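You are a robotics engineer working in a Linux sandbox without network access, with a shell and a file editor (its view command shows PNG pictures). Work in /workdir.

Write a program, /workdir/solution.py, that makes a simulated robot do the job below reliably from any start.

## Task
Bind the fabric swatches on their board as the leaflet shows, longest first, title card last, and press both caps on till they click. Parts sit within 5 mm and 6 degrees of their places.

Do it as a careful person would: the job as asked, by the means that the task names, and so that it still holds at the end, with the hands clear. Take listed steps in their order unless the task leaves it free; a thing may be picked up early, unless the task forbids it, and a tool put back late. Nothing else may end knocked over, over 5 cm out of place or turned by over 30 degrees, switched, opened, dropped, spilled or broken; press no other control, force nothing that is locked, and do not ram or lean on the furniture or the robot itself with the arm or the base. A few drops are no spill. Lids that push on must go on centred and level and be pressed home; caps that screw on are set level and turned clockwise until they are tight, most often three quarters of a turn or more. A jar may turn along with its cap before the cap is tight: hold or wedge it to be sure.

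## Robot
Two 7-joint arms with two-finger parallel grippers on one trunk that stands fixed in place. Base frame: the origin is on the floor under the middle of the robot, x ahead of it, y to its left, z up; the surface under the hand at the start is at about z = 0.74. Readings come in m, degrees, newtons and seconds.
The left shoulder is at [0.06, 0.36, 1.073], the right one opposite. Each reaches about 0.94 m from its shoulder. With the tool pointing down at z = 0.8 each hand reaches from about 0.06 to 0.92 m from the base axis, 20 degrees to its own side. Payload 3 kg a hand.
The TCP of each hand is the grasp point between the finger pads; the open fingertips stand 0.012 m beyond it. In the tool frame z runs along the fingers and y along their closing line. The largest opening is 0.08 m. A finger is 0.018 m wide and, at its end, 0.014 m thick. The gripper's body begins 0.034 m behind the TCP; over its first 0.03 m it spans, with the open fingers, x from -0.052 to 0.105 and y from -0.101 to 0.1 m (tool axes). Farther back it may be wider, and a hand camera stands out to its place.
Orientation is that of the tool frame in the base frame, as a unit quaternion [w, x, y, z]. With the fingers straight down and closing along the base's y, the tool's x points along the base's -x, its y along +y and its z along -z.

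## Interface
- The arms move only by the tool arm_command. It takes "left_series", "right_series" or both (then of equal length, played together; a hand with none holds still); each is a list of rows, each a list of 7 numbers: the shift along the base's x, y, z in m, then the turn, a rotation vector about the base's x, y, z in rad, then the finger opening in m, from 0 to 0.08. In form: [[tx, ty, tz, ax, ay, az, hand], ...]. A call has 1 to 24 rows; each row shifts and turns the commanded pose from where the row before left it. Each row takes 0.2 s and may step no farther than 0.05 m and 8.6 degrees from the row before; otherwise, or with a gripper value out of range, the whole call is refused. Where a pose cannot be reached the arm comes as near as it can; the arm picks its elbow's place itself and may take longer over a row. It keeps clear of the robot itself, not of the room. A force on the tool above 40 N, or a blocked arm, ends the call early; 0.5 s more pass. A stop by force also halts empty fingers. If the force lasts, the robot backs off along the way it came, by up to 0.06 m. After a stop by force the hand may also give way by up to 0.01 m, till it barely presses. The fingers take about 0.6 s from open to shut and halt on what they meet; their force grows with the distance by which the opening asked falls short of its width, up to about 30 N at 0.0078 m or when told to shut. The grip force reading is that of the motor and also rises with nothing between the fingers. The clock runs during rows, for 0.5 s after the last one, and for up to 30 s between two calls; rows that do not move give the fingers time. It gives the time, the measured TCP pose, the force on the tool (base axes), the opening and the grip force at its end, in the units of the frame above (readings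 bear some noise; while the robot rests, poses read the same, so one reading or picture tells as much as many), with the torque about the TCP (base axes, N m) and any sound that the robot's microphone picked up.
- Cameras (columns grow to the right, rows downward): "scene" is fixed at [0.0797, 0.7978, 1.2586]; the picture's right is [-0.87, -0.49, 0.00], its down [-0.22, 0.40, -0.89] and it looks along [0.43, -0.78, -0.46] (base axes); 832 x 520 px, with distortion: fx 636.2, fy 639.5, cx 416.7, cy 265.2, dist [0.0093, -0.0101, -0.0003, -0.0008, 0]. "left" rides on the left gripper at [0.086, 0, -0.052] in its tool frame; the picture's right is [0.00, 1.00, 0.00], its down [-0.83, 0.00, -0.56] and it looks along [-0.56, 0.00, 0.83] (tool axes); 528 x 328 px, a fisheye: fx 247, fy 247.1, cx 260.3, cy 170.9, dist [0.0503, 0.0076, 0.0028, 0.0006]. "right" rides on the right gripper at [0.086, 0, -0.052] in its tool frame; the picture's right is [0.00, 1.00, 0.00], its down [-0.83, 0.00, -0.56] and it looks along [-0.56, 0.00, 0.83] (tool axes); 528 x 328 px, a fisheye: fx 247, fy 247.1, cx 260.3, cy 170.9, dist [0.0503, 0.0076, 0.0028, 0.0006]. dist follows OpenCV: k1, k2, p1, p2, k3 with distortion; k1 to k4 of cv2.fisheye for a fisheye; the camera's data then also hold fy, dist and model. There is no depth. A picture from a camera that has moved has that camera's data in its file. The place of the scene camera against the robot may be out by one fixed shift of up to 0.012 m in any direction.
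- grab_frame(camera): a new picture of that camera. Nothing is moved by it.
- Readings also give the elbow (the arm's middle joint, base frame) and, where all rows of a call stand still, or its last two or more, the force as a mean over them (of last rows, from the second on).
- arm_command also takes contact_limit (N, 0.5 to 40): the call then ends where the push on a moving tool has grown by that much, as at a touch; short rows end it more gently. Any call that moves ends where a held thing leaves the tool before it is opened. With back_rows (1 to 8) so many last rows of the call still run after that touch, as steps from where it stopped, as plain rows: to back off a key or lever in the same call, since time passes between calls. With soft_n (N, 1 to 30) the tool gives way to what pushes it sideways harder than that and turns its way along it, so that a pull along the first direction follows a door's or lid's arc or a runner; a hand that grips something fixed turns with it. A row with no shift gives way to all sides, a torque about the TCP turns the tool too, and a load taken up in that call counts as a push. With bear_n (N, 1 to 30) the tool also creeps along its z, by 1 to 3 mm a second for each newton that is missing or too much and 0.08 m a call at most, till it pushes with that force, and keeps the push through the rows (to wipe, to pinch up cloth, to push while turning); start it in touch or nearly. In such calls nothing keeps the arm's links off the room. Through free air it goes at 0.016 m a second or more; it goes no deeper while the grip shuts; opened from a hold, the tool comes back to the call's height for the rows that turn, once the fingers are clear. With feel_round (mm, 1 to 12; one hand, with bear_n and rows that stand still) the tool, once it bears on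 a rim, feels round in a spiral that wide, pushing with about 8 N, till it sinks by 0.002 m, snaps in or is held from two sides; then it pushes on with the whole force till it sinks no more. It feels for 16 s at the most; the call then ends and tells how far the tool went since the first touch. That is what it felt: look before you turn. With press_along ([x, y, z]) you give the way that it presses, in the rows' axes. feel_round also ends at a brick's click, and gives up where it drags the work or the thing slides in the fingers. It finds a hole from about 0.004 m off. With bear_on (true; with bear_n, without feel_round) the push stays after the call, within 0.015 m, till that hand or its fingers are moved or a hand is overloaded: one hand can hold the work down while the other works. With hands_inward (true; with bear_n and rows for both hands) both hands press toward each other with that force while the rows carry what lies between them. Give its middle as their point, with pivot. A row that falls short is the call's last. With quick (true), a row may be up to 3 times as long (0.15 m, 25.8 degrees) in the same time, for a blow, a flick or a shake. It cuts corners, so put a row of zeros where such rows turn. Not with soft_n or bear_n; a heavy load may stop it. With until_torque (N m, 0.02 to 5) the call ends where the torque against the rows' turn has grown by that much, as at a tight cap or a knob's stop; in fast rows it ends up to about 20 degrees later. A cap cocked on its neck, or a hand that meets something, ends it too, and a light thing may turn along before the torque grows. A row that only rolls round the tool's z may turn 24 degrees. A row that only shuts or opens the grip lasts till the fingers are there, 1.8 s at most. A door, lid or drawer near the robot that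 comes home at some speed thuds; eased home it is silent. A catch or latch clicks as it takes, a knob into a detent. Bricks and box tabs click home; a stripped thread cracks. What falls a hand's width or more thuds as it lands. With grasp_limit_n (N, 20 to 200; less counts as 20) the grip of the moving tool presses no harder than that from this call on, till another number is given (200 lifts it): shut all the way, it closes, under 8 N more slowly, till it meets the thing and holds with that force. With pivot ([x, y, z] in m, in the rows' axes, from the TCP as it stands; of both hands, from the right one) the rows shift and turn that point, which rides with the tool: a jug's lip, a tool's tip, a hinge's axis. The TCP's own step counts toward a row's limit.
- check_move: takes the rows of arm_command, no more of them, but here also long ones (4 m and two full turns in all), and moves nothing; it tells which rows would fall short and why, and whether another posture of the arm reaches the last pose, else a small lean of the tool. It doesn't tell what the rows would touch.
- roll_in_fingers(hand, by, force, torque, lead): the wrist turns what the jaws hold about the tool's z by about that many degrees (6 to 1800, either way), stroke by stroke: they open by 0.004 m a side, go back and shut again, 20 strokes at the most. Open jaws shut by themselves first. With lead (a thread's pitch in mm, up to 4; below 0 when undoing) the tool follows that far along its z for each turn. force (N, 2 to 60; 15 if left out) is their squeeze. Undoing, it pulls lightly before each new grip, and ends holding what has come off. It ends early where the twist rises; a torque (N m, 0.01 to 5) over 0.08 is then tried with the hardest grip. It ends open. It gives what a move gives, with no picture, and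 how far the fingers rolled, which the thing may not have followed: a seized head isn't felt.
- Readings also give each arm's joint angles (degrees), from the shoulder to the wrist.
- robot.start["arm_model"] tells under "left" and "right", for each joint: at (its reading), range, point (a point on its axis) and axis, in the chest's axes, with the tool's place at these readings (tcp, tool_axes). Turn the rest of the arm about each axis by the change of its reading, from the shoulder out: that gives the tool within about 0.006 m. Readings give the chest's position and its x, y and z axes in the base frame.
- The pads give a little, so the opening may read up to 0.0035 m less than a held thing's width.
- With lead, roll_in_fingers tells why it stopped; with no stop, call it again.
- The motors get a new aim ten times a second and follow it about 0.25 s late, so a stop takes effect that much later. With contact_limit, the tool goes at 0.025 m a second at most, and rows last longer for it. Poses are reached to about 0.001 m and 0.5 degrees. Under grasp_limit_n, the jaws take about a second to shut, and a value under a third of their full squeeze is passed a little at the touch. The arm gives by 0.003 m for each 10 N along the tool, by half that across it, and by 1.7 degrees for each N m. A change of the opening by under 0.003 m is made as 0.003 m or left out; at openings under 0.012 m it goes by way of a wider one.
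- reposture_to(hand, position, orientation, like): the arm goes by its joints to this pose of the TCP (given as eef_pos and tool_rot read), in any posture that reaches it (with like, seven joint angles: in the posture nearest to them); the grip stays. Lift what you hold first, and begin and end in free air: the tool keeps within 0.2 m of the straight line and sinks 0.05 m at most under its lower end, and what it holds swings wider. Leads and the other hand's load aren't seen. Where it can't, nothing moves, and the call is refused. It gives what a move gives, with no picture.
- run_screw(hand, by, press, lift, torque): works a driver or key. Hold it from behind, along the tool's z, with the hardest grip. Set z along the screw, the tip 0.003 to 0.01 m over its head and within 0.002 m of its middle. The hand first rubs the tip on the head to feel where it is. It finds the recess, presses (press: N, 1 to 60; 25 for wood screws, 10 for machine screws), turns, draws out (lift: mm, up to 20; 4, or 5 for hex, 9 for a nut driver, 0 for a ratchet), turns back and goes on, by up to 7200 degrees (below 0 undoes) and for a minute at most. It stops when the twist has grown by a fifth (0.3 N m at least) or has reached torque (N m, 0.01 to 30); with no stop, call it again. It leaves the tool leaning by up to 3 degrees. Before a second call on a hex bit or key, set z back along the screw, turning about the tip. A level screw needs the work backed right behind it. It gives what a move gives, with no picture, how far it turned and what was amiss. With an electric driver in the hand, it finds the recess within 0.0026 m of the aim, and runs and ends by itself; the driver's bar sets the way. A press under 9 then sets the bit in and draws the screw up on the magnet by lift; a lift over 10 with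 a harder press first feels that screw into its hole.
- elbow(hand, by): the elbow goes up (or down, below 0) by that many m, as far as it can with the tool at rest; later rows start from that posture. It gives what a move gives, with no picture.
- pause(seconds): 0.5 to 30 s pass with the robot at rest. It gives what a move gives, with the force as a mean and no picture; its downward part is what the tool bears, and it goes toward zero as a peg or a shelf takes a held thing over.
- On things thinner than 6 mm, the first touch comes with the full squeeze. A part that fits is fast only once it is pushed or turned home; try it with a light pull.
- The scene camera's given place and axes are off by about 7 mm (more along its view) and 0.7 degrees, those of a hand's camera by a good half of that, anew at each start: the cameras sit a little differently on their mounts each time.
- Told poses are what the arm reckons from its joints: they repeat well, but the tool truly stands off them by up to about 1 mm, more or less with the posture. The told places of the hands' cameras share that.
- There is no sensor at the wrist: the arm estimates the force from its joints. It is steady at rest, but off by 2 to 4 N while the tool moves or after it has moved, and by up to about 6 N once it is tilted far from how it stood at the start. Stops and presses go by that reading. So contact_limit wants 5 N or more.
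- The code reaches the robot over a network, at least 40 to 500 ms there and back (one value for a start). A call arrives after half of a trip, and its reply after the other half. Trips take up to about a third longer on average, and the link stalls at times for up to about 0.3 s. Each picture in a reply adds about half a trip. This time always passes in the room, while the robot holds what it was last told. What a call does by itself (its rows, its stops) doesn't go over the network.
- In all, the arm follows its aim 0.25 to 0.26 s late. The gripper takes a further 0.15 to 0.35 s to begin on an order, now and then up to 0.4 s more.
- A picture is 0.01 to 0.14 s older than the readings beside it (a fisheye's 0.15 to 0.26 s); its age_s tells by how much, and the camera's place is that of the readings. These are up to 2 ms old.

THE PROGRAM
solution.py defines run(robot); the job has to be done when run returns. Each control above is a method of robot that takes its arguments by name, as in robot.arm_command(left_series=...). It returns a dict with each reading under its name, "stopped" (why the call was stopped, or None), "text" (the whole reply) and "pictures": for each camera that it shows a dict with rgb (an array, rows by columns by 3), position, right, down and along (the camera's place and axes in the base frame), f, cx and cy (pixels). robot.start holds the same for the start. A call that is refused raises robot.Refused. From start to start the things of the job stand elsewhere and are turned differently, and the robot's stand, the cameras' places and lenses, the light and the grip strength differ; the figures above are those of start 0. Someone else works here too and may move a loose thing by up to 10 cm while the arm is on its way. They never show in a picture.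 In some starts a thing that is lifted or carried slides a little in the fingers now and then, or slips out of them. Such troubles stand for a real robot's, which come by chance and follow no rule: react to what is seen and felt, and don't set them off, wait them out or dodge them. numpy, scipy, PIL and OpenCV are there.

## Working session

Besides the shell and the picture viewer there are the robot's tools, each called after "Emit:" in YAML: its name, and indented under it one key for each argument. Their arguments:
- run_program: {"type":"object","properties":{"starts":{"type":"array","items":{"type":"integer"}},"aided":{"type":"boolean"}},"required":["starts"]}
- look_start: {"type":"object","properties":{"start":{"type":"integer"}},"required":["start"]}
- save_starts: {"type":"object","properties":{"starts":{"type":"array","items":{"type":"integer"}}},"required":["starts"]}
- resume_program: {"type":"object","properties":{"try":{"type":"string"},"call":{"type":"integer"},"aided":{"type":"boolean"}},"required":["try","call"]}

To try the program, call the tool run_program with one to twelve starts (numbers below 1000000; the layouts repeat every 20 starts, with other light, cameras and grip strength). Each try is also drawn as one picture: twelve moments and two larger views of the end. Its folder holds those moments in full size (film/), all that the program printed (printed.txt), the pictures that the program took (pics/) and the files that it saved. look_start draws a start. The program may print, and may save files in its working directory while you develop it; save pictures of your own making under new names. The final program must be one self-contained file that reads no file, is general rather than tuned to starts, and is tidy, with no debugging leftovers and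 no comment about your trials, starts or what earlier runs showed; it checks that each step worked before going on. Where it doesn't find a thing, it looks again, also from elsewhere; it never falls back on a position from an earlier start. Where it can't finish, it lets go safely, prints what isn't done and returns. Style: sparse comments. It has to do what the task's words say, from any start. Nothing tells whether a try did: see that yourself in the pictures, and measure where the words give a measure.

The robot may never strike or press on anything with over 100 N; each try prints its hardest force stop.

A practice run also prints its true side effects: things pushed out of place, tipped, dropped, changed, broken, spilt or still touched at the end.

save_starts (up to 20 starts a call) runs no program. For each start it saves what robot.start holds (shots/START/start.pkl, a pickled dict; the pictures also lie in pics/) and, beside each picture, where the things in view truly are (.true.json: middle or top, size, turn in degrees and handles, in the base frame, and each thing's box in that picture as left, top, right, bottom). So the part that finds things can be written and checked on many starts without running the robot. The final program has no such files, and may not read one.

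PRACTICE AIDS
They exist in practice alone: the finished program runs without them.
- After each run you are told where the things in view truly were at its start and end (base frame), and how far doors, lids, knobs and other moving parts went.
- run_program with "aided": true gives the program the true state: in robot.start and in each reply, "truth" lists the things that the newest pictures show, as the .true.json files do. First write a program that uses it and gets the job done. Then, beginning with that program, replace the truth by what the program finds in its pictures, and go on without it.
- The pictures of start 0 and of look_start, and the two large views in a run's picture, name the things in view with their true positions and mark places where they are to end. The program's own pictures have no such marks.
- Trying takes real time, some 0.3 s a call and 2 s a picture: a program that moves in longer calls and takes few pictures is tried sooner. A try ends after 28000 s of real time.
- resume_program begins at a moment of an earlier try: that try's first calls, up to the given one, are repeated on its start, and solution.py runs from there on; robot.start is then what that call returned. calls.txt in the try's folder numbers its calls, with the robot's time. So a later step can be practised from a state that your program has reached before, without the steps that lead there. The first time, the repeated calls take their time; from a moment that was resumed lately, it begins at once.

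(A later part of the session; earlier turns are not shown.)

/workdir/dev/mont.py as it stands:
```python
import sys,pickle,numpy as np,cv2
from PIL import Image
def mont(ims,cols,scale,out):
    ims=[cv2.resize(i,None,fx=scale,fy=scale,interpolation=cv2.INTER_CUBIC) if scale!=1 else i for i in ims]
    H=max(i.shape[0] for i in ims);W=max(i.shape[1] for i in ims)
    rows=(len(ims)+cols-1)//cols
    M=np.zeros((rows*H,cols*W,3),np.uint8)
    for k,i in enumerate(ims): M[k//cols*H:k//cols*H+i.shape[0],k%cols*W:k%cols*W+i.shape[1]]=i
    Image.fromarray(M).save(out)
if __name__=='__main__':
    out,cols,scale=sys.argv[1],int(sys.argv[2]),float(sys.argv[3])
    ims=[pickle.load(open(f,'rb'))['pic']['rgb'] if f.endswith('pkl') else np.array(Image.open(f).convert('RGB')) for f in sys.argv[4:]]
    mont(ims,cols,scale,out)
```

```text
go left [0.68 0.36 0.9 ] -> [0.68, 0.3594, 0.9005] F [1.2, 0.4, 0.0] T [-0.09, 0.14, 0.01] open 0.0799 0.1 stop None pics [] t 14.6
  J [-10.7, 21.7, 5.6, 129.3, -35.6, -1.2, -149.9] [0.2509, 0.3879, 1.336]
go left [0.68 0.2  0.88] -> [0.6801, 0.1995, 0.88] F [-0.5, -0.5, -0.6] T [0.04, -0.05, -0.07] open 0.0799 0.2 stop None pics [] t 17.4
  J [22.8, 26.6, -12.8, 123.5, -40.2, 1.3, -127.2] [0.2641, 0.2939, 1.3199]
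go left [0.68 0.04 0.9 ] -> [0.6801, 0.0403, 0.9001] F [0.7, -0.4, -0.6] T [0.08, 0.0, 0.03] open 0.0799 0.0 stop None pics [] t 20.2
  J [35.1, 30.8, -9.4, 110.5, -35.0, 15.2, -119.9] [0.2569, 0.238, 1.3031]
go left [0.58 0.45 0.95] -> [0.5804, 0.4494, 0.9494] F [0.6, -0.8, 1.3] T [0.07, 0.12, 0.07] open 0.0799 0.1 stop None pics [] t 24.3
  J [-13.1, 2.2, 3.4, 141.0, 6.8, 22.2, -196.0] [0.1529, 0.3772, 1.3858]
go right [ 0.5  -0.09  0.93] -> [0.5003, -0.0903, 0.9296] F [-1.6, 2.2, -1.2] T [-0.12, -0.24, -0.14] open 0.0799 0.1 stop None pics [] t 27.1
go right [ 0.5  -0.36  0.93] -> [0.5003, -0.3603, 0.931] F [-0.8, 0.7, -0.6] T [0.07, -0.13, -0.06] open 0.0799 0.1 stop None pics [] t 30.3
go right [ 0.58 -0.36  0.92] -> [0.5796, -0.3601, 0.9196] F [0.3, -0.4, -1.6] T [0.15, 0.04, 0.0] open 0.0799 0.1 stop None pics [] t 33.9
go right [ 0.68 -0.36  0.9 ] -> [0.6803, -0.36, 0.9004] F [0.7, -1.1, 0.7] T [0.1, 0.1, 0.01] open 0.0799 0.1 stop None pics [] t 37.7
  J [-12.4, 21.7, 7.4, 129.2, -34.5, -0.4, -151.1] [0.2508, -0.3909, 1.336]
go right [ 0.68 -0.2   0.88] -> [0.6797, -0.2, 0.8797] F [0.2, 0.3, -1.9] T [0.12, -0.07, -0.23] open 0.0799 0.1 stop None pics [] t 40.5
  J [23.8, 26.6, -13.6, 124.0, -37.8, 0.6, -129.4] [0.2631, -0.292, 1.3201]
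go right [ 0.68 -0.04  0.9 ] -> [0.6802, -0.0402, 0.9003] F [0.2, -1.5, 0.7] T [0.29, 0.03, 0.04] open 0.0799 0.2 stop None pics [] t 43.3
  J [35.2, 30.8, -9.6, 110.5, -35.2, 14.8, -119.5] [0.2568, -0.2381, 1.3028]
go right [ 0.58 -0.45  0.95] -> [0.5803, -0.4508, 0.9502] F [0.3, 0.6, -2.2] T [0.01, 0.06, -0.14] open 0.0799 0.0 stop None pics [] t 47.3
  J [-14.2, 2.1, 4.3, 141.1, 6.5, 22.0, -195.5] [0.1518, -0.377, 1.3861]

start 3: the program ran to its end; ended at 41 s after 25 calls; force stops 0; side effects: none; picture: runs/006_start3/film.png
truly, at the start (base frame, m): swatch board middle [0.624, -0.007, 0.771], turned -76.0 degrees; fabric swatch middle [0.636, -0.214, 0.753], turned -89.0 degrees; fabric swatch middle [0.605, 0.275, 0.753], turned -96.0 degrees; fabric swatch middle [0.586, 0.102, 0.753], turned -96.0 degrees; fabric swatch middle [0.64, -0.388, 0.753], turned -89.0 degrees; fabric swatch middle [0.614, 0.362, 0.753], turned -96.0 degrees; fabric swatch middle [0.634, -0.127, 0.753], turned -89.0 degrees; fabric swatch middle [0.595, 0.189, 0.753], turned -96.0 degrees; title card middle [0.638, -0.301, 0.753], turned -89.0 degrees; brass cap middle [0.436, 0.235, 0.748], turned -121.0 degrees; brass cap middle [0.494, -0.28, 0.748], turned 31.0 degrees; card rest middle [0.637, -0.258, 0.745], turned -89.0 degrees; card rest middle [0.6, 0.232, 0.745], turned -96.0 degrees
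truly, at the end (base frame, m): swatch board middle [0.624, -0.007, 0.771], turned -76.0 degrees; fabric swatch middle [0.636, -0.214, 0.753], turned -89.0 degrees; fabric swatch middle [0.605, 0.275, 0.753], turned -96.0 degrees; fabric swatch middle [0.586, 0.102, 0.753], turned -96.0 degrees; fabric swatch middle [0.64, -0.388, 0.753], turned -89.0 degrees; fabric swatch middle [0.614, 0.362, 0.753], turned -96.0 degrees; fabric swatch middle [0.634, -0.127, 0.753], turned -89.0 degrees; fabric swatch middle [0.595, 0.189, 0.753], turned -96.0 degrees; title card middle [0.638, -0.301, 0.753], turned -89.0 degrees; brass cap middle [0.436, 0.235, 0.748], turned -121.0 degrees; brass cap middle [0.494, -0.28, 0.748], turned 31.0 degrees; card rest middle [0.637, -0.258, 0.745], turned -89.0 degrees; card rest middle [0.6, 0.232, 0.745], turned -96.0 degrees; mitten pack middle [0.59, -0.78, 0.748], turned -4.0 degrees; folded bib middle [0.45, -0.78, 0.748], turned 3.0 degrees
.09 0.93] -> [0.4998, 0.0901, 0.9301] F [0.4, 1.6, -0.5] T [-0.1, 0.11, -0.08] open 0.0799 0.1 stop None pics [] t 3.5
go left [0.5  0.36 0.93] -> [0.5002, 0.3607, 0.9306] F [0.2, 2.7, -0.6] T [-0.13, 0.07, -0.1] open 0.0799 0.0 stop None pics [] t 6.1
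go left [0.58 0.36 0.92] -> [0.5808, 0.3593, 0.9189] F [-1.0, 1.7, -0.1] T [-0.12, -0.07, -0.06] open 0.0799 0.0 stop None pics [] t 9.2
go left [0.68 0.36 0.9 ] -> [0.6802, 0.3601, 0.9002] F [0.8, 1.5, 0.7] T [-0.1, 0.15, -0.17] open 0.0799 0.1 stop None pics [] t 12.7
  J [-8.5, 21.4, 4.7, 130.5, -23.9, -2.0, -160.5] [0.251, 0.382, 1.3369]
go left [0.68 0.2  0.88] -> [0.6797, 0.2002, 0.8799] F [-0.2, 0.1, 0.4] T [0.01, -0.01, -0.05] open 0.0799 0.0 stop None pics [] t 14.9
  J [29.2, 26.9, -17.3, 125.5, -23.0, -0.4, -141.2] [0.2581, 0.2771, 1.3189]
go left [0.68 0.04 0.9 ] -> [0.6804, 0.0404, 0.9] F [-0.7, 2.3, -1.8] T [-0.21, -0.18, -0.22] open 0.0799 0.1 stop None pics [] t 17.2
  J [45.6, 32.0, -19.8, 111.8, -20.9, 12.5, -129.4] [0.243, 0.2131, 1.2999]
go left [0.58 0.45 0.95] -> [0.5802, 0.4499, 0.9496] F [-0.3, 2.5, 0.1] T [-0.13, 0.0, -0.12] open 0.0799 0.0 stop None pics [] t 20.7
  J [-4.1, 2.2, -5.6, 141.0, 7.1, 22.3, -195.9] [0.153, 0.3749, 1.386]
go right [ 0.5  -0.09  0.93] -> [0.5001, -0.0899, 0.9298] F [0.5, -1.3, -0.9] T [0.27, 0.06, 0.09] open 0.0799 0.0 stop None pics [] t 23.3
go right [ 0.5  -0.36  0.93] -> [0.5001, -0.3606, 0.9297] F [-0.5, 0.4, -0.9] T [0.07, 0.03, 0.02] open 0.0799 0.0 stop None pics [] t 26.0
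go right [ 0.58 -0.36  0.92] -> [0.5802, -0.3595, 0.9195] F [-2.4, 1.8, -0.7] T [-0.18, -0.28, 0.01] open 0.0799 0.0 stop None pics [] t 29.1
go right [ 0.68 -0.36  0.9 ] -> [0.68, -0.3598, 0.9004] F [-0.6, -1.3, 0.2] T [0.3, 0.11, 0.11] open 0.0799 0.1 stop None pics [] t 32.5
  J [-13.4, 21.9, 8.1, 129.2, -36.7, -0.9, -149.6] [0.2509, -0.393, 1.3361]
go right [ 0.68 -0.2   0.88] -> [0.68, -0.1992, 0.8807] F [1.5, -0.9, 0.1] T [0.28, 0.02, 0.05] open 0.0799 0.0 stop None pics [] t 34.8
  J [22.0, 26.3, -11.7, 123.6, -39.0, 1.7, -128.7] [0.2631, -0.2962, 1.32]
go right [ 0.68 -0.04  0.9 ] -> [0.68, -0.0406, 0.8999] F [0.2, -2.3, 0.4] T [0.39, 0.12, -0.03] open 0.0799 0.1 stop None pics [] t 37.0
  J [34.8, 30.8, -9.1, 110.3, -37.8, 15.3, -117.6] [0.2579, -0.239, 1.3029]
go right [ 0.58 -0.45  0.95] -> [0.5799, -0.4501, 0.9505] F [0.8, 0.8, 0.6] T [0.07, 0.11, 0.05] open 0.0799 0.0 stop None pics [] t 40.5
  J [-17.1, 2.0, 7.3, 141.1, 6.6, 22.1, -195.4] [0.1521, -0.3769, 1.3859]

start 5: the program ran to its end; ended at 41 s after 25 calls; force stops 0; side effects: none; picture: runs/006_start5/film.png
truly, at the start (base frame, m): swatch board middle [0.657, 0.012, 0.771], turned -91.0 degrees; fabric swatch middle [0.657, -0.194, 0.753], turned -85.0 degrees; fabric swatch middle [0.699, 0.298, 0.753], turned -91.0 degrees; fabric swatch middle [0.694, 0.124, 0.753], turned -91.0 degrees; fabric swatch middle [0.674, -0.367, 0.753], turned -85.0 degrees; fabric swatch middle [0.701, 0.385, 0.753], turned -91.0 degrees; fabric swatch middle [0.649, -0.107, 0.753], turned -85.0 degrees; fabric swatch middle [0.697, 0.211, 0.753], turned -91.0 degrees; title card middle [0.665, -0.281, 0.753], turned -85.0 degrees; brass cap middle [0.562, 0.25, 0.748], turned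 -3.0 degrees; brass cap middle [0.504, -0.073, 0.748], turned -156.0 degrees; card rest middle [0.698, 0.255, 0.745], turned -91.0 degrees; card rest middle [0.661, -0.237, 0.745], turned -85.0 degrees
truly, at the end (base frame, m): swatch board middle [0.657, 0.012, 0.771], turned -91.0 degrees; fabric swatch middle [0.657, -0.194, 0.753], turned -85.0 degrees; fabric swatch middle [0.699, 0.298, 0.753], turned -91.0 degrees; fabric swatch middle [0.694, 0.124, 0.753], turned -91.0 degrees; fabric swatch middle [0.674, -0.367, 0.753], turned -85.0 degrees; fabric swatch middle [0.701, 0.385, 0.753], turned -91.0 degrees; fabric swatch middle [0.649, -0.107, 0.753], turned -85.0 degrees; fabric swatch middle [0.697, 0.211, 0.753], turned -91.0 degrees; title card middle [0.665, -0.281, 0.753], turned -85.0 degrees; brass cap middle [0.562, 0.25, 0.748], turned -3.0 degrees; brass cap middle [0.504, -0.073, 0.748], turned -156.0 degrees; card rest middle [0.698, 0.255, 0.745], turned -91.0 degrees; card rest middle [0.661, -0.237, 0.745], turned -85.0 degrees; mitten pack middle [0.64, -0.78, 0.748], turned -4.0 degrees; folded bib middle [0.5, -0.78, 0.748], turned 3.0 degrees
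.4999, 0.0898, 0.9302] F [1.0, 0.7, -1.2] T [-0.07, 0.23, 0.12] open 0.0801 0.2 stop None pics [] t 3.6
go left [0.5  0.36 0.93] -> [0.5004, 0.3605, 0.9296] F [-0.3, 0.8, -1.2] T [-0.05, -0.02, 0.05] open 0.0801 0.1 stop None pics [] t 6.3
go left [0.58 0.36 0.92] -> [0.5795, 0.3602, 0.9205] F [0.0, -0.3, 0.8] T [-0.13, 0.23, 0.02] open 0.0801 0.1 stop None pics [] t 9.3
go left [0.68 0.36 0.9 ] -> [0.6803, 0.3604, 0.8999] F [-1.0, 0.5, -3.5] T [-0.22, -0.09, 0.15] open 0.0801 0.1 stop None pics [] t 12.7
  J [-11.5, 21.8, 6.4, 129.5, -33.9, -1.4, -151.9] [0.2509, 0.389, 1.3358]
go left [0.68 0.2  0.88] -> [0.6798, 0.1994, 0.8795] F [-2.2, 0.6, -3.1] T [-0.15, -0.15, 0.08] open 0.0801 0.1 stop None pics [] t 15.0
  J [26.1, 26.8, -15.4, 124.2, -34.6, 0.7, -131.5] [0.261, 0.286, 1.3191]
go left [0.68 0.04 0.9 ] -> [0.6795, 0.0395, 0.8994] F [-2.0, -0.2, -1.6] T [-0.15, -0.28, 0.15] open 0.0801 0.0 stop None pics [] t 17.3
  J [37.5, 31.0, -11.8, 110.7, -32.2, 14.8, -121.4] [0.254, 0.2321, 1.3019]
go left [0.58 0.45 0.95] -> [0.5809, 0.4507, 0.9513] F [-0.6, 0.7, -1.0] T [-0.18, -0.08, 0.11] open 0.0801 0.1 stop None pics [] t 20.7
  J [-11.7, 2.0, 1.8, 141.0, 7.2, 22.1, -196.3] [0.152, 0.3759, 1.3859]
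go right [ 0.5  -0.09  0.93] -> [0.4999, -0.0899, 0.9305] F [0.0, -0.5, -1.2] T [0.06, -0.13, -0.05] open 0.0801 0.0 stop None pics [] t 23.4
go right [ 0.5  -0.36  0.93] -> [0.5002, -0.36, 0.9299] F [0.7, 0.3, -0.5] T [0.06, 0.07, -0.13] open 0.0801 0.1 stop None pics [] t 26.0
go right [ 0.58 -0.36  0.92] -> [0.58, -0.3596, 0.9199] F [-0.1, -2.2, -1.9] T [0.17, -0.05, -0.11] open 0.0801 0.0 stop None pics [] t 29.1
go right [ 0.68 -0.36  0.9 ] -> [0.6796, -0.3595, 0.8992] F [-0.3, -3.2, 0.8] T [0.12, 0.04, 0.21] open 0.0801 0.1 stop None pics [] t 32.5
  J [-13.5, 22.0, 8.3, 129.1, -36.8, -0.7, -149.9] [0.251, -0.394, 1.336]
go right [ 0.68 -0.2   0.88] -> [0.6808, -0.2002, 0.8806] F [-1.4, -0.1, 1.1] T [-0.11, 0.02, -0.01] open 0.0801 0.0 stop None pics [] t 34.8
  J [21.9, 26.5, -11.9, 123.3, -41.0, 1.6, -126.7] [0.2641, -0.2961, 1.3198]
go right [ 0.68 -0.04  0.9 ] -> [0.679, -0.0404, 0.8999] F [0.1, -1.9, 1.0] T [0.14, 0.02, 0.11] open 0.0801 0.0 stop None pics [] t 37.2
  J [33.4, 30.6, -7.7, 110.3, -38.7, 15.6, -117.0] [0.2591, -0.2421, 1.3029]
go right [ 0.58 -0.45  0.95] -> [0.5802, -0.4502, 0.9509] F [0.1, -0.2, -1.4] T [0.04, 0.0, 0.04] open 0.0801 0.0 stop None pics [] t 40.7
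  J [-16.7, 2.1, 6.8, 140.9, 6.5, 22.4, -195.3] [0.152, -0.3771, 1.386]

start 6: the program ran to its end; ended at 39 s after 25 calls; force stops 0; side effects: none; picture: runs/006_start6/film.png
truly, at the start (base frame, m): swatch board middle [0.598, 0.021, 0.771], turned -82.0 degrees; fabric swatch middle [0.601, -0.223, 0.753], turned -81.0 degrees; fabric swatch middle [0.645, 0.295, 0.753], turned -93.0 degrees; fabric swatch middle [0.636, 0.121, 0.753], turned -93.0 degrees; fabric swatch middle [0.629, -0.395, 0.753], turned -81.0 degrees; fabric swatch middle [0.65, 0.382, 0.753], turned -93.0 degrees; fabric swatch middle [0.587, -0.137, 0.753], turned -81.0 degrees; fabric swatch middle [0.641, 0.208, 0.753], turned -93.0 degrees; title card middle [0.615, -0.309, 0.753], turned -81.0 degrees; brass cap middle [0.475, -0.059, 0.748], turned -105.0 degrees; brass cap middle [0.46, 0.12, 0.748], turned -145.0 degrees; card rest middle [0.643, 0.252, 0.745], turned -93.0 degrees; card rest middle [0.608, -0.266, 0.745], turned -81.0 degrees; swatch leaflet middle [0.843, 0.098, 0.873], turned -89.0 degrees
truly, at the end (base frame, m): swatch board middle [0.598, 0.021, 0.771], turned -82.0 degrees; fabric swatch middle [0.601, -0.223, 0.753], turned -81.0 degrees; fabric swatch middle [0.645, 0.295, 0.753], turned -93.0 degrees; fabric swatch middle [0.636, 0.121, 0.753], turned -93.0 degrees; fabric swatch middle [0.629, -0.395, 0.753], turned -81.0 degrees; fabric swatch middle [0.65, 0.382, 0.753], turned -93.0 degrees; fabric swatch middle [0.587, -0.137, 0.753], turned -81.0 degrees; fabric swatch middle [0.641, 0.208, 0.753], turned -93.0 degrees; title card middle [0.615, -0.309, 0.753], turned -81.0 degrees; brass cap middle [0.475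, -0.059, 0.748], turned -105.0 degrees; brass cap middle [0.46, 0.12, 0.748], turned -145.0 degrees; card rest middle [0.608, -0.266, 0.745], turned -81.0 degrees; card rest middle [0.643, 0.252, 0.745], turned -93.0 degrees; mitten pack middle [0.59, -0.78, 0.748], turned -4.0 degrees; folded bib middle [0.45, -0.78, 0.748], turned 3.0 degrees
 1.4
go left [0.5  0.09 0.93] -> [0.4995, 0.0899, 0.9295] F [0.2, -0.9, 1.5] T [0.1, 0.04, 0.05] open 0.08 0.1 stop None pics [] t 3.4
go left [0.5  0.36 0.93] -> [0.5008, 0.3606, 0.9308] F [-0.9, -1.7, 0.3] T [0.2, -0.1, 0.23] open 0.08 0.1 stop None pics [] t 6.0
go left [0.58 0.36 0.92] -> [0.5795, 0.3593, 0.9193] F [-2.8, -1.3, 0.5] T [0.07, -0.16, 0.09] open 0.08 0.1 stop None pics [] t 8.9
go left [0.68 0.36 0.9 ] -> [0.6805, 0.3607, 0.9004] F [-1.1, -2.1, -0.2] T [0.06, -0.05, 0.41] open 0.08 0.1 stop None pics [] t 12.3
  J [-12.0, 21.8, 6.9, 129.3, -34.7, -1.1, -151.1] [0.251, 0.3902, 1.336]
go left [0.68 0.2  0.88] -> [0.6799, 0.2001, 0.88] F [0.2, -2.2, -0.2] T [0.1, 0.06, 0.29] open 0.08 0.0 stop None pics [] t 14.4
  J [23.3, 26.5, -13.1, 123.8, -38.1, 1.2, -129.2] [0.2629, 0.293, 1.32]
go left [0.68 0.04 0.9 ] -> [0.6797, 0.0402, 0.8994] F [0.2, 0.1, 0.7] T [0.03, 0.06, 0.2] open 0.08 0.1 stop None pics [] t 16.6
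  J [37.1, 30.9, -11.4, 110.7, -33.8, 14.6, -120.5] [0.255, 0.2331, 1.302]
go left [0.58 0.45 0.95] -> [0.5795, 0.4506, 0.9501] F [-2.8, -2.9, 0.2] T [0.28, -0.3, 0.06] open 0.08 0.1 stop None pics [] t 19.9
  J [-14.9, 2.1, 5.0, 141.1, 6.7, 22.3, -195.7] [0.1519, 0.3772, 1.386]
go right [ 0.5  -0.09  0.93] -> [0.5004, -0.0901, 0.9302] F [0.1, -0.6, -0.9] T [-0.05, -0.18, -0.08] open 0.08 0.0 stop None pics [] t 22.5
go right [ 0.5  -0.36  0.93] -> [0.4995, -0.3605, 0.9303] F [0.7, 0.4, 0.2] T [-0.2, 0.0, -0.17] open 0.08 0.1 stop None pics [] t 25.1
go right [ 0.58 -0.36  0.92] -> [0.5795, -0.3602, 0.9208] F [-1.6, -0.2, -0.5] T [-0.16, -0.31, -0.07] open 0.08 0.1 stop None pics [] t 28.0
go right [ 0.68 -0.36  0.9 ] -> [0.6802, -0.3603, 0.9001] F [0.4, 1.3, -0.8] T [-0.35, -0.39, -0.23] open 0.08 0.1 stop None pics [] t 31.4
  J [-11.6, 21.8, 6.4, 129.2, -36.2, -1.1, -150.0] [0.2512, -0.3898, 1.3361]
go right [ 0.68 -0.2   0.88] -> [0.6808, -0.1998, 0.8801] F [0.3, -0.2, -0.5] T [-0.03, -0.16, -0.09] open 0.08 0.1 stop None pics [] t 33.6
  J [21.8, 26.4, -11.5, 123.4, -39.1, 2.1, -128.5] [0.2639, -0.296, 1.3199]
go right [ 0.68 -0.04  0.9 ] -> [0.6792, -0.0398, 0.9002] F [0.0, 0.8, -0.1] T [-0.07, -0.3, -0.16] open 0.08 0.0 stop None pics [] t 35.7
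  J [35.5, 30.7, -9.8, 110.6, -36.0, 14.9, -118.7] [0.2559, -0.2368, 1.303]
go right [ 0.58 -0.45  0.95] -> [0.5802, -0.4502, 0.9494] F [1.3, 0.7, -0.5] T [-0.06, 0.11, -0.2] open 0.08 0.1 stop None pics [] t 39.0
  J [-17.4, 2.2, 7.6, 141.0, 7.0, 22.1, -196.1] [0.1529, -0.3782, 1.386]

start 7: the program ran to its end; ended at 42 s after 25 calls; force stops 0; side effects: none; picture: runs/006_start7/film.png
truly, at the start (base frame, m): swatch board middle [0.625, 0.07, 0.771], turned -93.0 degrees; fabric swatch middle [0.656, -0.175, 0.753], turned -80.0 degrees; fabric swatch middle [0.644, 0.35, 0.753], turned -103.0 degrees; fabric swatch middle [0.603, 0.181, 0.753], turned -103.0 degrees; fabric swatch middle [0.686, -0.346, 0.753], turned -80.0 degrees; fabric swatch middle [0.664, 0.435, 0.753], turned -103.0 degrees; fabric swatch middle [0.641, -0.089, 0.753], turned -80.0 degrees; fabric swatch middle [0.624, 0.265, 0.753], turned -103.0 degrees; title card middle [0.671, -0.261, 0.753], turned -80.0 degrees; brass cap middle [0.42, -0.003, 0.748], turned -173.0 degrees; brass cap middle [0.611, 0.001, 0.748], turned 154.0 degrees; card rest middle [0.663, -0.218, 0.745], turned -80.0 degrees; card rest middle [0.634, 0.308, 0.745], turned -103.0 degrees; swatch leaflet middle [0.88, 0.083, 0.873], turned -96.0 degrees
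truly, at the end (base frame, m): swatch board middle [0.625, 0.07, 0.771], turned -93.0 degrees; fabric swatch middle [0.656, -0.175, 0.753], turned -80.0 degrees; fabric swatch middle [0.644, 0.35, 0.753], turned -103.0 degrees; fabric swatch middle [0.603, 0.181, 0.753], turned -103.0 degrees; fabric swatch middle [0.686, -0.346, 0.753], turned -80.0 degrees; fabric swatch middle [0.664, 0.435, 0.753], turned -103.0 degrees; fabric swatch middle [0.641, -0.089, 0.753], turned -80.0 degrees; fabric swatch middle [0.624, 0.265, 0.753], turned -103.0 degrees; title card middle [0.671, -0.261, 0.753], turned -80.0 degrees; brass cap middle [0.42, -0.003, 0.748], turned -173.0 degrees; brass cap middle [0.611, 0.001, 0.748], turned 154.0 degrees; card rest middle [0.634, 0.308, 0.745], turned -103.0 degrees; card rest middle [0.663, -0.218, 0.745], turned -80.0 degrees; mitten pack middle [0.59, -0.73, 0.748], turned -4.0 degrees; folded bib middle [0.45, -0.73, 0.748], turned 3.0 degrees; teal mailer left inner wall middle [0.488, -0.836, 0.741], turned to 0.0 degrees (shut 90.0, open 0.0)
truly, parts that move: teal mailer left inner wall turns from 90 (shut) to 0 (open) degrees: 0 at the start, 0 to 0 on the way, 0 at the end
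 -> [0.4998, 0.0901, 0.9307] F [0.3, 0.8, -0.9] T [-0.25, 0.24, 0.12] open 0.0801 0.0 stop None pics [] t 3.9
go left [0.5  0.36 0.93] -> [0.4991, 0.3609, 0.93] F [-0.3, -1.5, -1.2] T [0.26, -0.02, 0.18] open 0.0801 0.1 stop None pics [] t 6.6
go left [0.58 0.36 0.92] -> [0.5809, 0.3592, 0.9194] F [-0.3, 1.4, -2.8] T [-0.23, -0.03, 0.12] open 0.0801 0.1 stop None pics [] t 9.9
go left [0.68 0.36 0.9 ] -> [0.681, 0.3608, 0.9011] F [-0.8, -0.5, -3.5] T [0.05, -0.12, 0.19] open 0.0801 0.1 stop None pics [] t 13.3
  J [-12.2, 21.7, 7.4, 129.5, -32.1, -1.1, -154.0] [0.2511, 0.39, 1.336]
go left [0.68 0.2  0.88] -> [0.6794, 0.1992, 0.8795] F [-1.7, 1.7, -1.8] T [-0.2, -0.29, 0.15] open 0.0801 0.1 stop None pics [] t 15.7
  J [25.4, 26.6, -14.6, 124.4, -33.4, 0.6, -132.6] [0.261, 0.2881, 1.32]
go left [0.68 0.04 0.9 ] -> [0.6799, 0.0406, 0.9008] F [-1.5, 0.4, -3.2] T [-0.22, -0.25, 0.03] open 0.0801 0.0 stop None pics [] t 18.1
  J [40.1, 31.1, -14.4, 111.2, -29.4, 13.7, -123.4] [0.2498, 0.227, 1.3019]
go left [0.58 0.45 0.95] -> [0.5802, 0.4498, 0.9497] F [0.9, -0.4, -1.6] T [-0.11, -0.01, 0.16] open 0.0801 0.1 stop None pics [] t 21.6
  J [-10.3, 2.2, 0.5, 140.9, 6.6, 22.4, -195.4] [0.1532, 0.3762, 1.3862]
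go right [ 0.5  -0.09  0.93] -> [0.4993, -0.09, 0.9298] F [-1.1, -1.3, -0.4] T [0.07, -0.13, -0.07] open 0.0801 0.1 stop None pics [] t 24.3
go right [ 0.5  -0.36  0.93] -> [0.5004, -0.3612, 0.9304] F [-0.7, 0.3, -0.3] T [0.05, -0.07, 0.07] open 0.0801 0.1 stop None pics [] t 27.0
go right [ 0.58 -0.36  0.92] -> [0.5803, -0.3596, 0.9203] F [-1.7, 1.0, 0.0] T [-0.12, -0.16, 0.04] open 0.0801 0.0 stop None pics [] t 30.1
go right [ 0.68 -0.36  0.9 ] -> [0.679, -0.3597, 0.9001] F [-1.2, -2.2, 0.0] T [0.05, -0.21, 0.29] open 0.0801 0.0 stop None pics [] t 33.5
  J [-12.5, 21.8, 7.1, 129.2, -38.0, -1.1, -148.1] [0.2509, -0.392, 1.3362]
go right [ 0.68 -0.2   0.88] -> [0.6804, -0.1999, 0.88] F [-1.3, -1.8, 0.4] T [0.07, -0.1, 0.12] open 0.0801 0.1 stop None pics [] t 35.8
  J [20.0, 26.4, -10.0, 123.1, -42.3, 2.3, -125.9] [0.2649, -0.3011, 1.32]
go right [ 0.68 -0.04  0.9 ] -> [0.68, -0.0401, 0.8999] F [-3.2, -0.3, -0.2] T [-0.09, -0.41, 0.09] open 0.0801 0.0 stop None pics [] t 38.1
  J [32.8, 30.7, -7.2, 110.3, -38.2, 15.2, -117.8] [0.26, -0.2429, 1.303]
go right [ 0.58 -0.45  0.95] -> [0.5796, -0.45, 0.9501] F [-1.6, -0.8, -0.4] T [-0.09, -0.22, 0.08] open 0.0801 0.1 stop None pics [] t 41.6
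  J [-18.7, 2.0, 8.9, 141.3, 5.6, 21.8, -195.0] [0.152, -0.378, 1.386]

start 8: the program ran to its end; ended at 46 s after 25 calls; force stops 0; side effects: none; picture: runs/006_start8/film.png
truly, at the start (base frame, m): swatch board middle [0.676, 0.111, 0.771], turned -97.0 degrees; fabric swatch middle [0.634, -0.122, 0.753], turned -84.0 degrees; fabric swatch middle [0.714, 0.429, 0.753], turned -74.0 degrees; fabric swatch middle [0.763, 0.262, 0.753], turned -74.0 degrees; fabric swatch middle [0.654, -0.295, 0.753], turned -84.0 degrees; fabric swatch middle [0.69, 0.512, 0.753], turned -74.0 degrees; fabric swatch middle [0.625, -0.035, 0.753], turned -84.0 degrees; fabric swatch middle [0.739, 0.345, 0.753], turned -74.0 degrees; title card middle [0.644, -0.208, 0.753], turned -84.0 degrees; brass cap middle [0.515, 0.123, 0.748], turned 83.0 degrees; brass cap middle [0.794, -0.123, 0.748], turned -140.0 degrees; card rest middle [0.639, -0.165, 0.745], turned -84.0 degrees; card rest middle [0.727, 0.387, 0.745], turned -74.0 degrees
truly, at the end (base frame, m): swatch board middle [0.676, 0.111, 0.771], turned -97.0 degrees; fabric swatch middle [0.634, -0.122, 0.753], turned -84.0 degrees; fabric swatch middle [0.714, 0.429, 0.753], turned -74.0 degrees; fabric swatch middle [0.763, 0.262, 0.753], turned -74.0 degrees; fabric swatch middle [0.654, -0.295, 0.753], turned -84.0 degrees; fabric swatch middle [0.69, 0.512, 0.753], turned -74.0 degrees; fabric swatch middle [0.625, -0.035, 0.753], turned -84.0 degrees; fabric swatch middle [0.739, 0.345, 0.753], turned -74.0 degrees; title card middle [0.644, -0.208, 0.753], turned -84.0 degrees; brass cap middle [0.515, 0.123, 0.748], turned 83.0 degrees; brass cap middle [0.794,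 -0.123, 0.748], turned -140.0 degrees; card rest middle [0.727, 0.387, 0.745], turned -74.0 degrees; mitten pack middle [0.64, -0.68, 0.748], turned -4.0 degrees; folded bib middle [0.5, -0.68, 0.748], turned 3.0 degrees; card rest middle [0.639, -0.165, 0.745], turned -84.0 degrees; teal mailer left inner wall middle [0.538, -0.786, 0.741], turned to 0.0 degrees (shut 90.0, open 0.0)
truly, parts that move: teal mailer left inner wall turns from 90 (shut) to 0 (open) degrees: 0 at the start, 0 to 0 on the way, 0 at the end; teal mailer left wall top turns from 90 (shut) to 0 (open) degrees: 0 at the start, 0 to 0 on the way, 0 at the end
> [0.4994, 0.0892, 0.9302] F [-1.2, -0.7, -0.1] T [0.12, -0.11, 0.17] open 0.0801 0.0 stop None pics [] t 4.1
go left [0.5  0.36 0.93] -> [0.5003, 0.3611, 0.9299] F [-0.5, 0.0, 0.9] T [0.07, -0.08, 0.15] open 0.0801 0.0 stop None pics [] t 7.2
go left [0.58 0.36 0.92] -> [0.5795, 0.3599, 0.9203] F [-0.1, -0.1, 0.7] T [0.07, -0.02, -0.01] open 0.0801 0.1 stop None pics [] t 10.7
go left [0.68 0.36 0.9 ] -> [0.6801, 0.3596, 0.8997] F [-1.4, 0.8, -1.0] T [0.07, 0.09, 0.09] open 0.0801 0.2 stop None pics [] t 14.2
  J [-12.2, 21.9, 7.1, 129.3, -35.1, -1.1, -150.9] [0.252, 0.391, 1.3359]
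go left [0.68 0.2  0.88] -> [0.6801, 0.2, 0.8808] F [-2.2, 0.2, -0.4] T [0.23, -0.12, 0.09] open 0.0801 0.1 stop None pics [] t 16.8
  J [23.0, 26.4, -12.8, 123.8, -38.2, 1.1, -128.8] [0.2628, 0.294, 1.32]
go left [0.68 0.04 0.9 ] -> [0.6802, 0.0398, 0.8993] F [-2.3, 0.4, -1.0] T [0.06, -0.01, 0.17] open 0.0801 0.2 stop None pics [] t 19.4
  J [36.4, 31.0, -10.7, 110.5, -33.8, 14.8, -120.7] [0.2561, 0.2351, 1.3018]
go left [0.58 0.45 0.95] -> [0.5803, 0.4507, 0.9497] F [0.2, 1.0, 0.6] T [0.05, 0.06, 0.06] open 0.0801 0.0 stop None pics [] t 23.3
  J [-15.0, 2.1, 5.2, 141.1, 6.2, 21.9, -195.4] [0.153, 0.3771, 1.386]
go right [ 0.5  -0.09  0.93] -> [0.4999, -0.0898, 0.93] F [0.8, -2.6, 0.7] T [0.3, -0.02, 0.01] open 0.0801 0.2 stop None pics [] t 26.1
go right [ 0.5  -0.36  0.93] -> [0.4996, -0.3605, 0.9305] F [-0.1, -1.0, 1.0] T [0.12, 0.06, -0.04] open 0.0801 0.0 stop None pics [] t 29.2
go right [ 0.58 -0.36  0.92] -> [0.5805, -0.3602, 0.9196] F [0.2, -0.4, -0.2] T [0.06, -0.04, 0.08] open 0.0801 0.1 stop None pics [] t 32.6
go right [ 0.68 -0.36  0.9 ] -> [0.6798, -0.3608, 0.9003] F [0.4, -2.3, -1.8] T [0.15, -0.05, 0.22] open 0.0801 0.0 stop None pics [] t 36.2
  J [-13.1, 21.8, 8.0, 129.3, -35.4, -0.6, -150.9] [0.2509, -0.3931, 1.3361]
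go right [ 0.68 -0.2   0.88] -> [0.6798, -0.1994, 0.8794] F [-0.8, -1.7, -1.4] T [0.15, -0.22, 0.23] open 0.0801 0.0 stop None pics [] t 38.9
  J [23.4, 26.6, -13.2, 123.6, -39.4, 1.1, -127.6] [0.2628, -0.2931, 1.3201]
go right [ 0.68 -0.04  0.9 ] -> [0.6791, -0.0399, 0.8996] F [-1.0, -3.4, 0.8] T [0.3, -0.18, 0.35] open 0.0801 0.0 stop None pics [] t 41.5
  J [36.3, 30.8, -10.7, 110.8, -35.0, 14.3, -119.7] [0.2561, -0.2348, 1.303]
go right [ 0.58 -0.45  0.95] -> [0.5808, -0.4509, 0.9511] F [-0.1, -1.3, -0.8] T [0.13, -0.02, 0.24] open 0.0801 0.2 stop None pics [] t 45.4
  J [-15.1, 2.1, 5.2, 140.8, 5.5, 22.6, -194.7] [0.152, -0.3771, 1.386]

start 9: the program ran to its end; ended at 42 s after 25 calls; force stops 0; side effects: none; picture: runs/006_start9/film.png
truly, at the start (base frame, m): swatch board middle [0.718, 0.018, 0.771], turned -91.0 degrees; fabric swatch middle [0.671, -0.168, 0.753], turned -89.0 degrees; fabric swatch middle [0.673, 0.326, 0.753], turned -74.0 degrees; fabric swatch middle [0.722, 0.159, 0.753], turned -74.0 degrees; fabric swatch middle [0.672, -0.342, 0.753], turned -89.0 degrees; fabric swatch middle [0.648, 0.41, 0.753], turned -74.0 degrees; fabric swatch middle [0.67, -0.081, 0.753], turned -89.0 degrees; fabric swatch middle [0.697, 0.243, 0.753], turned -74.0 degrees; title card middle [0.672, -0.255, 0.753], turned -89.0 degrees; brass cap middle [0.812, -0.086, 0.748], turned 92.0 degrees; brass cap middle [0.542, -0.152, 0.748], turned 167.0 degrees; card rest middle [0.671, -0.211, 0.745], turned -89.0 degrees; card rest middle [0.685, 0.285, 0.745], turned -74.0 degrees
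truly, at the end (base frame, m): swatch board middle [0.718, 0.018, 0.771], turned -91.0 degrees; fabric swatch middle [0.671, -0.168, 0.753], turned -89.0 degrees; fabric swatch middle [0.673, 0.326, 0.753], turned -74.0 degrees; fabric swatch middle [0.722, 0.159, 0.753], turned -74.0 degrees; fabric swatch middle [0.672, -0.342, 0.753], turned -89.0 degrees; fabric swatch middle [0.648, 0.41, 0.753], turned -74.0 degrees; fabric swatch middle [0.67, -0.081, 0.753], turned -89.0 degrees; fabric swatch middle [0.697, 0.243, 0.753], turned -74.0 degrees; title card middle [0.672, -0.255, 0.753], turned -89.0 degrees; brass cap middle [0.812, -0.086, 0.748], turned 92.0 degrees; brass cap middle [0.542, -0.152, 0.748], turned 167.0 degrees; card rest middle [0.685, 0.285, 0.745], turned -74.0 degrees; card rest middle [0.671, -0.211, 0.745], turned -89.0 degrees; folded bib middle [0.55, -0.78, 0.748], turned 3.0 degrees; mitten pack middle [0.69, -0.78, 0.748], turned -4.0 degrees
stop None pics [] t 1.6
go left [0.5  0.09 0.93] -> [0.4993, 0.0901, 0.9306] F [0.3, 1.4, -0.8] T [-0.04, 0.12, 0.16] open 0.08 0.2 stop None pics [] t 3.4
go left [0.5  0.36 0.93] -> [0.4999, 0.3606, 0.9299] F [0.4, -0.3, -0.4] T [0.04, 0.25, 0.25] open 0.08 0.0 stop None pics [] t 6.2
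go left [0.58 0.36 0.92] -> [0.5801, 0.3596, 0.9201] F [-0.3, 0.3, -1.1] T [0.01, -0.04, 0.2] open 0.08 0.1 stop None pics [] t 9.4
go left [0.68 0.36 0.9 ] -> [0.6798, 0.3595, 0.8996] F [1.7, 0.2, -0.3] T [0.0, 0.23, 0.08] open 0.08 0.0 stop None pics [] t 12.9
  J [-10.5, 21.6, 6.0, 129.8, -30.0, -1.1, -155.0] [0.2511, 0.3861, 1.3371]
go left [0.68 0.2  0.88] -> [0.6797, 0.2, 0.8798] F [1.9, 0.7, -1.0] T [-0.09, 0.21, 0.05] open 0.08 0.0 stop None pics [] t 15.5
  J [27.5, 26.8, -16.4, 124.8, -30.2, 0.0, -134.9] [0.2598, 0.2821, 1.319]
go left [0.68 0.04 0.9 ] -> [0.6805, 0.0396, 0.9001] F [0.7, 0.2, -0.2] T [-0.06, 0.19, 0.14] open 0.08 0.0 stop None pics [] t 17.9
  J [42.3, 31.5, -16.6, 111.3, -26.0, 13.3, -126.0] [0.2481, 0.2209, 1.3008]
go left [0.58 0.45 0.95] -> [0.5803, 0.4507, 0.9491] F [1.0, -0.8, -1.4] T [0.06, 0.1, 0.27] open 0.08 0.0 stop None pics [] t 21.5
  J [-8.2, 2.3, -1.7, 140.8, 6.8, 22.4, -195.7] [0.1541, 0.3759, 1.385]
go right [ 0.5  -0.09  0.93] -> [0.4999, -0.0899, 0.931] F [3.1, 1.1, -0.7] T [-0.19, 0.37, -0.01] open 0.08 0.0 stop None pics [] t 24.2
go right [ 0.5  -0.36  0.93] -> [0.5, -0.3613, 0.9297] F [3.4, -0.3, 1.6] T [-0.07, 0.42, -0.09] open 0.08 0.0 stop None pics [] t 27.1
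go right [ 0.58 -0.36  0.92] -> [0.5805, -0.3592, 0.9196] F [1.8, 0.6, 1.3] T [-0.05, 0.35, -0.02] open 0.08 0.1 stop None pics [] t 30.3
go right [ 0.68 -0.36  0.9 ] -> [0.6796, -0.36, 0.9006] F [3.0, 1.4, 1.0] T [-0.13, 0.34, -0.07] open 0.08 0.1 stop None pics [] t 33.8
  J [-12.3, 21.7, 7.0, 129.4, -36.2, -1.1, -149.8] [0.2512, -0.3909, 1.3359]
go right [ 0.68 -0.2   0.88] -> [0.6805, -0.2002, 0.8801] F [3.8, 1.6, 1.9] T [-0.11, 0.4, 0.0] open 0.08 0.0 stop None pics [] t 36.2
  J [21.6, 26.4, -11.4, 123.5, -39.2, 1.8, -128.5] [0.2641, -0.297, 1.32]
go right [ 0.68 -0.04  0.9 ] -> [0.6798, -0.0406, 0.9003] F [2.8, 2.4, 1.9] T [-0.35, 0.35, 0.03] open 0.08 0.0 stop None pics [] t 38.6
  J [35.5, 30.7, -9.9, 110.7, -35.3, 14.7, -119.4] [0.257, -0.2371, 1.303]
go right [ 0.58 -0.45  0.95] -> [0.5794, -0.4499, 0.9495] F [3.7, 1.4, 1.9] T [-0.16, 0.38, 0.0] open 0.08 0.1 stop None pics [] t 42.3
  J [-16.0, 2.1, 6.2, 141.2, 5.2, 22.1, -194.3] [0.152, -0.377, 1.3861]

start 10: the program ran to its end; ended at 51 s after 25 calls; force stops 0; side effects: none; picture: runs/006_start10/film.png
truly, at the start (base frame, m): swatch board middle [0.688, -0.037, 0.771], turned -98.0 degrees; fabric swatch middle [0.702, -0.224, 0.753], turned -93.0 degrees; fabric swatch middle [0.755, 0.237, 0.753], turned -96.0 degrees; fabric swatch middle [0.737, 0.064, 0.753], turned -96.0 degrees; fabric swatch middle [0.692, -0.397, 0.753], turned -93.0 degrees; fabric swatch middle [0.764, 0.324, 0.753], turned -96.0 degrees; fabric swatch middle [0.707, -0.137, 0.753], turned -93.0 degrees; fabric swatch middle [0.746, 0.151, 0.753], turned -96.0 degrees; title card middle [0.697, -0.311, 0.753], turned -93.0 degrees; brass cap middle [0.544, 0.028, 0.748], turned -126.0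 degrees; brass cap middle [0.474, -0.083, 0.748], turned 64.0 degrees; card rest middle [0.7, -0.267, 0.745], turned -93.0 degrees; card rest middle [0.751, 0.194, 0.745], turned -96.0 degrees
truly, at the end (base frame, m): swatch board middle [0.688, -0.037, 0.771], turned -98.0 degrees; fabric swatch middle [0.702, -0.224, 0.753], turned -93.0 degrees; fabric swatch middle [0.755, 0.237, 0.753], turned -96.0 degrees; fabric swatch middle [0.737, 0.064, 0.753], turned -96.0 degrees; fabric swatch middle [0.692, -0.397, 0.753], turned -93.0 degrees; fabric swatch middle [0.764, 0.324, 0.753], turned -96.0 degrees; fabric swatch middle [0.707, -0.137, 0.753], turned -93.0 degrees; fabric swatch middle [0.746, 0.151, 0.753], turned -96.0 degrees; title card middle [0.697, -0.311, 0.753], turned -93.0 degrees; brass cap middle [0.544, 0.028, 0.748], turned -126.0 degrees; brass cap middle [0.474, -0.083, 0.748], turned 64.0 degrees; card rest middle [0.7, -0.267, 0.745], turned -93.0 degrees; card rest middle [0.751, 0.194, 0.745], turned -96.0 degrees; folded bib middle [0.55, -0.83, 0.748], turned 3.0 degrees; mitten pack middle [0.69, -0.83, 0.748], turned -4.0 degrees
 [0.4993, 0.0898, 0.93] F [-0.3, -0.4, 0.6] T [0.01, -0.13, -0.1] open 0.0799 0.2 stop None pics [] t 4.2
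go left [0.5  0.36 0.93] -> [0.5005, 0.3607, 0.93] F [-0.2, -0.2, 0.4] T [-0.19, -0.15, 0.12] open 0.0799 0.2 stop None pics [] t 7.6
go left [0.58 0.36 0.92] -> [0.5799, 0.3591, 0.9204] F [-1.1, -0.8, 0.3] T [-0.19, -0.23, 0.05] open 0.0799 0.1 stop None pics [] t 11.5
go left [0.68 0.36 0.9 ] -> [0.6787, 0.3606, 0.9003] F [0.1, -0.7, 0.3] T [0.02, -0.19, -0.06] open 0.0799 0.0 stop None pics [] t 15.2
  J [-10.5, 21.3, 6.1, 130.2, -29.2, -1.1, -155.9] [0.2499, 0.386, 1.338]
go left [0.68 0.2  0.88] -> [0.6804, 0.1998, 0.8794] F [0.4, -0.7, 0.3] T [-0.04, -0.41, 0.03] open 0.0799 0.0 stop None pics [] t 18.4
  J [27.4, 26.9, -16.3, 124.7, -29.7, 0.1, -135.4] [0.2599, 0.282, 1.3189]
go left [0.68 0.04 0.9 ] -> [0.6803, 0.0394, 0.8997] F [-1.1, 0.3, -0.1] T [-0.22, -0.58, 0.12] open 0.0799 0.1 stop None pics [] t 21.5
  J [42.4, 31.5, -16.7, 111.3, -26.0, 13.1, -126.0] [0.2479, 0.221, 1.301]
go left [0.58 0.45 0.95] -> [0.5797, 0.4505, 0.9509] F [-1.1, -0.9, 0.7] T [-0.12, -0.32, -0.12] open 0.0799 0.0 stop None pics [] t 25.6
  J [-7.3, 2.0, -2.6, 140.9, 6.3, 22.7, -195.3] [0.1519, 0.3751, 1.386]
go right [ 0.5  -0.09  0.93] -> [0.4992, -0.0906, 0.9301] F [0.6, -0.7, 0.2] T [0.1, 0.05, -0.04] open 0.0799 0.0 stop None pics [] t 29.4
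go right [ 0.5  -0.36  0.93] -> [0.4999, -0.3599, 0.9299] F [-0.3, -0.4, -1.8] T [0.1, -0.03, 0.04] open 0.0799 0.2 stop None pics [] t 32.8
go right [ 0.58 -0.36  0.92] -> [0.5804, -0.3599, 0.9201] F [0.2, -0.4, -1.3] T [0.03, 0.06, -0.04] open 0.0799 0.1 stop None pics [] t 36.5
go right [ 0.68 -0.36  0.9 ] -> [0.6795, -0.3598, 0.8996] F [0.4, -0.5, -1.8] T [0.2, -0.14, -0.11] open 0.0799 0.1 stop None pics [] t 40.3
  J [-11.9, 21.8, 6.7, 129.3, -35.9, -1.3, -150.3] [0.2511, -0.3911, 1.3359]
go right [ 0.68 -0.2   0.88] -> [0.68, -0.1999, 0.8799] F [-0.5, -0.2, -1.1] T [0.1, -0.22, 0.06] open 0.0799 0.0 stop None pics [] t 43.3
  J [23.0, 26.6, -12.8, 123.7, -38.5, 1.1, -128.5] [0.2632, -0.2942, 1.3199]
go right [ 0.68 -0.04  0.9 ] -> [0.6802, -0.04, 0.8999] F [0.3, -1.7, -1.6] T [0.2, -0.18, 0.0] open 0.0799 0.0 stop None pics [] t 46.4
  J [36.2, 30.9, -10.5, 110.4, -34.3, 15.1, -120.0] [0.2562, -0.2348, 1.3029]
go right [ 0.58 -0.45  0.95] -> [0.5808, -0.4502, 0.951] F [1.2, -0.9, -0.4] T [0.14, 0.1, 0.0] open 0.0799 0.1 stop None pics [] t 50.5
  J [-15.2, 2.1, 5.4, 140.9, 6.0, 22.3, -195.5] [0.152, -0.3771, 1.3861]
```

```bash
cd /workdir; python3 dev/mont.py pics/a.png 4 0.95 $(for s in 0 3 6 7 10; do echo runs/006_start$s/left0.pkl runs/006_start$s/left2.pkl runs/006_start$s/left4.pkl runs/006_start$s/right3.pkl; done)
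```

```text
(no output)
```

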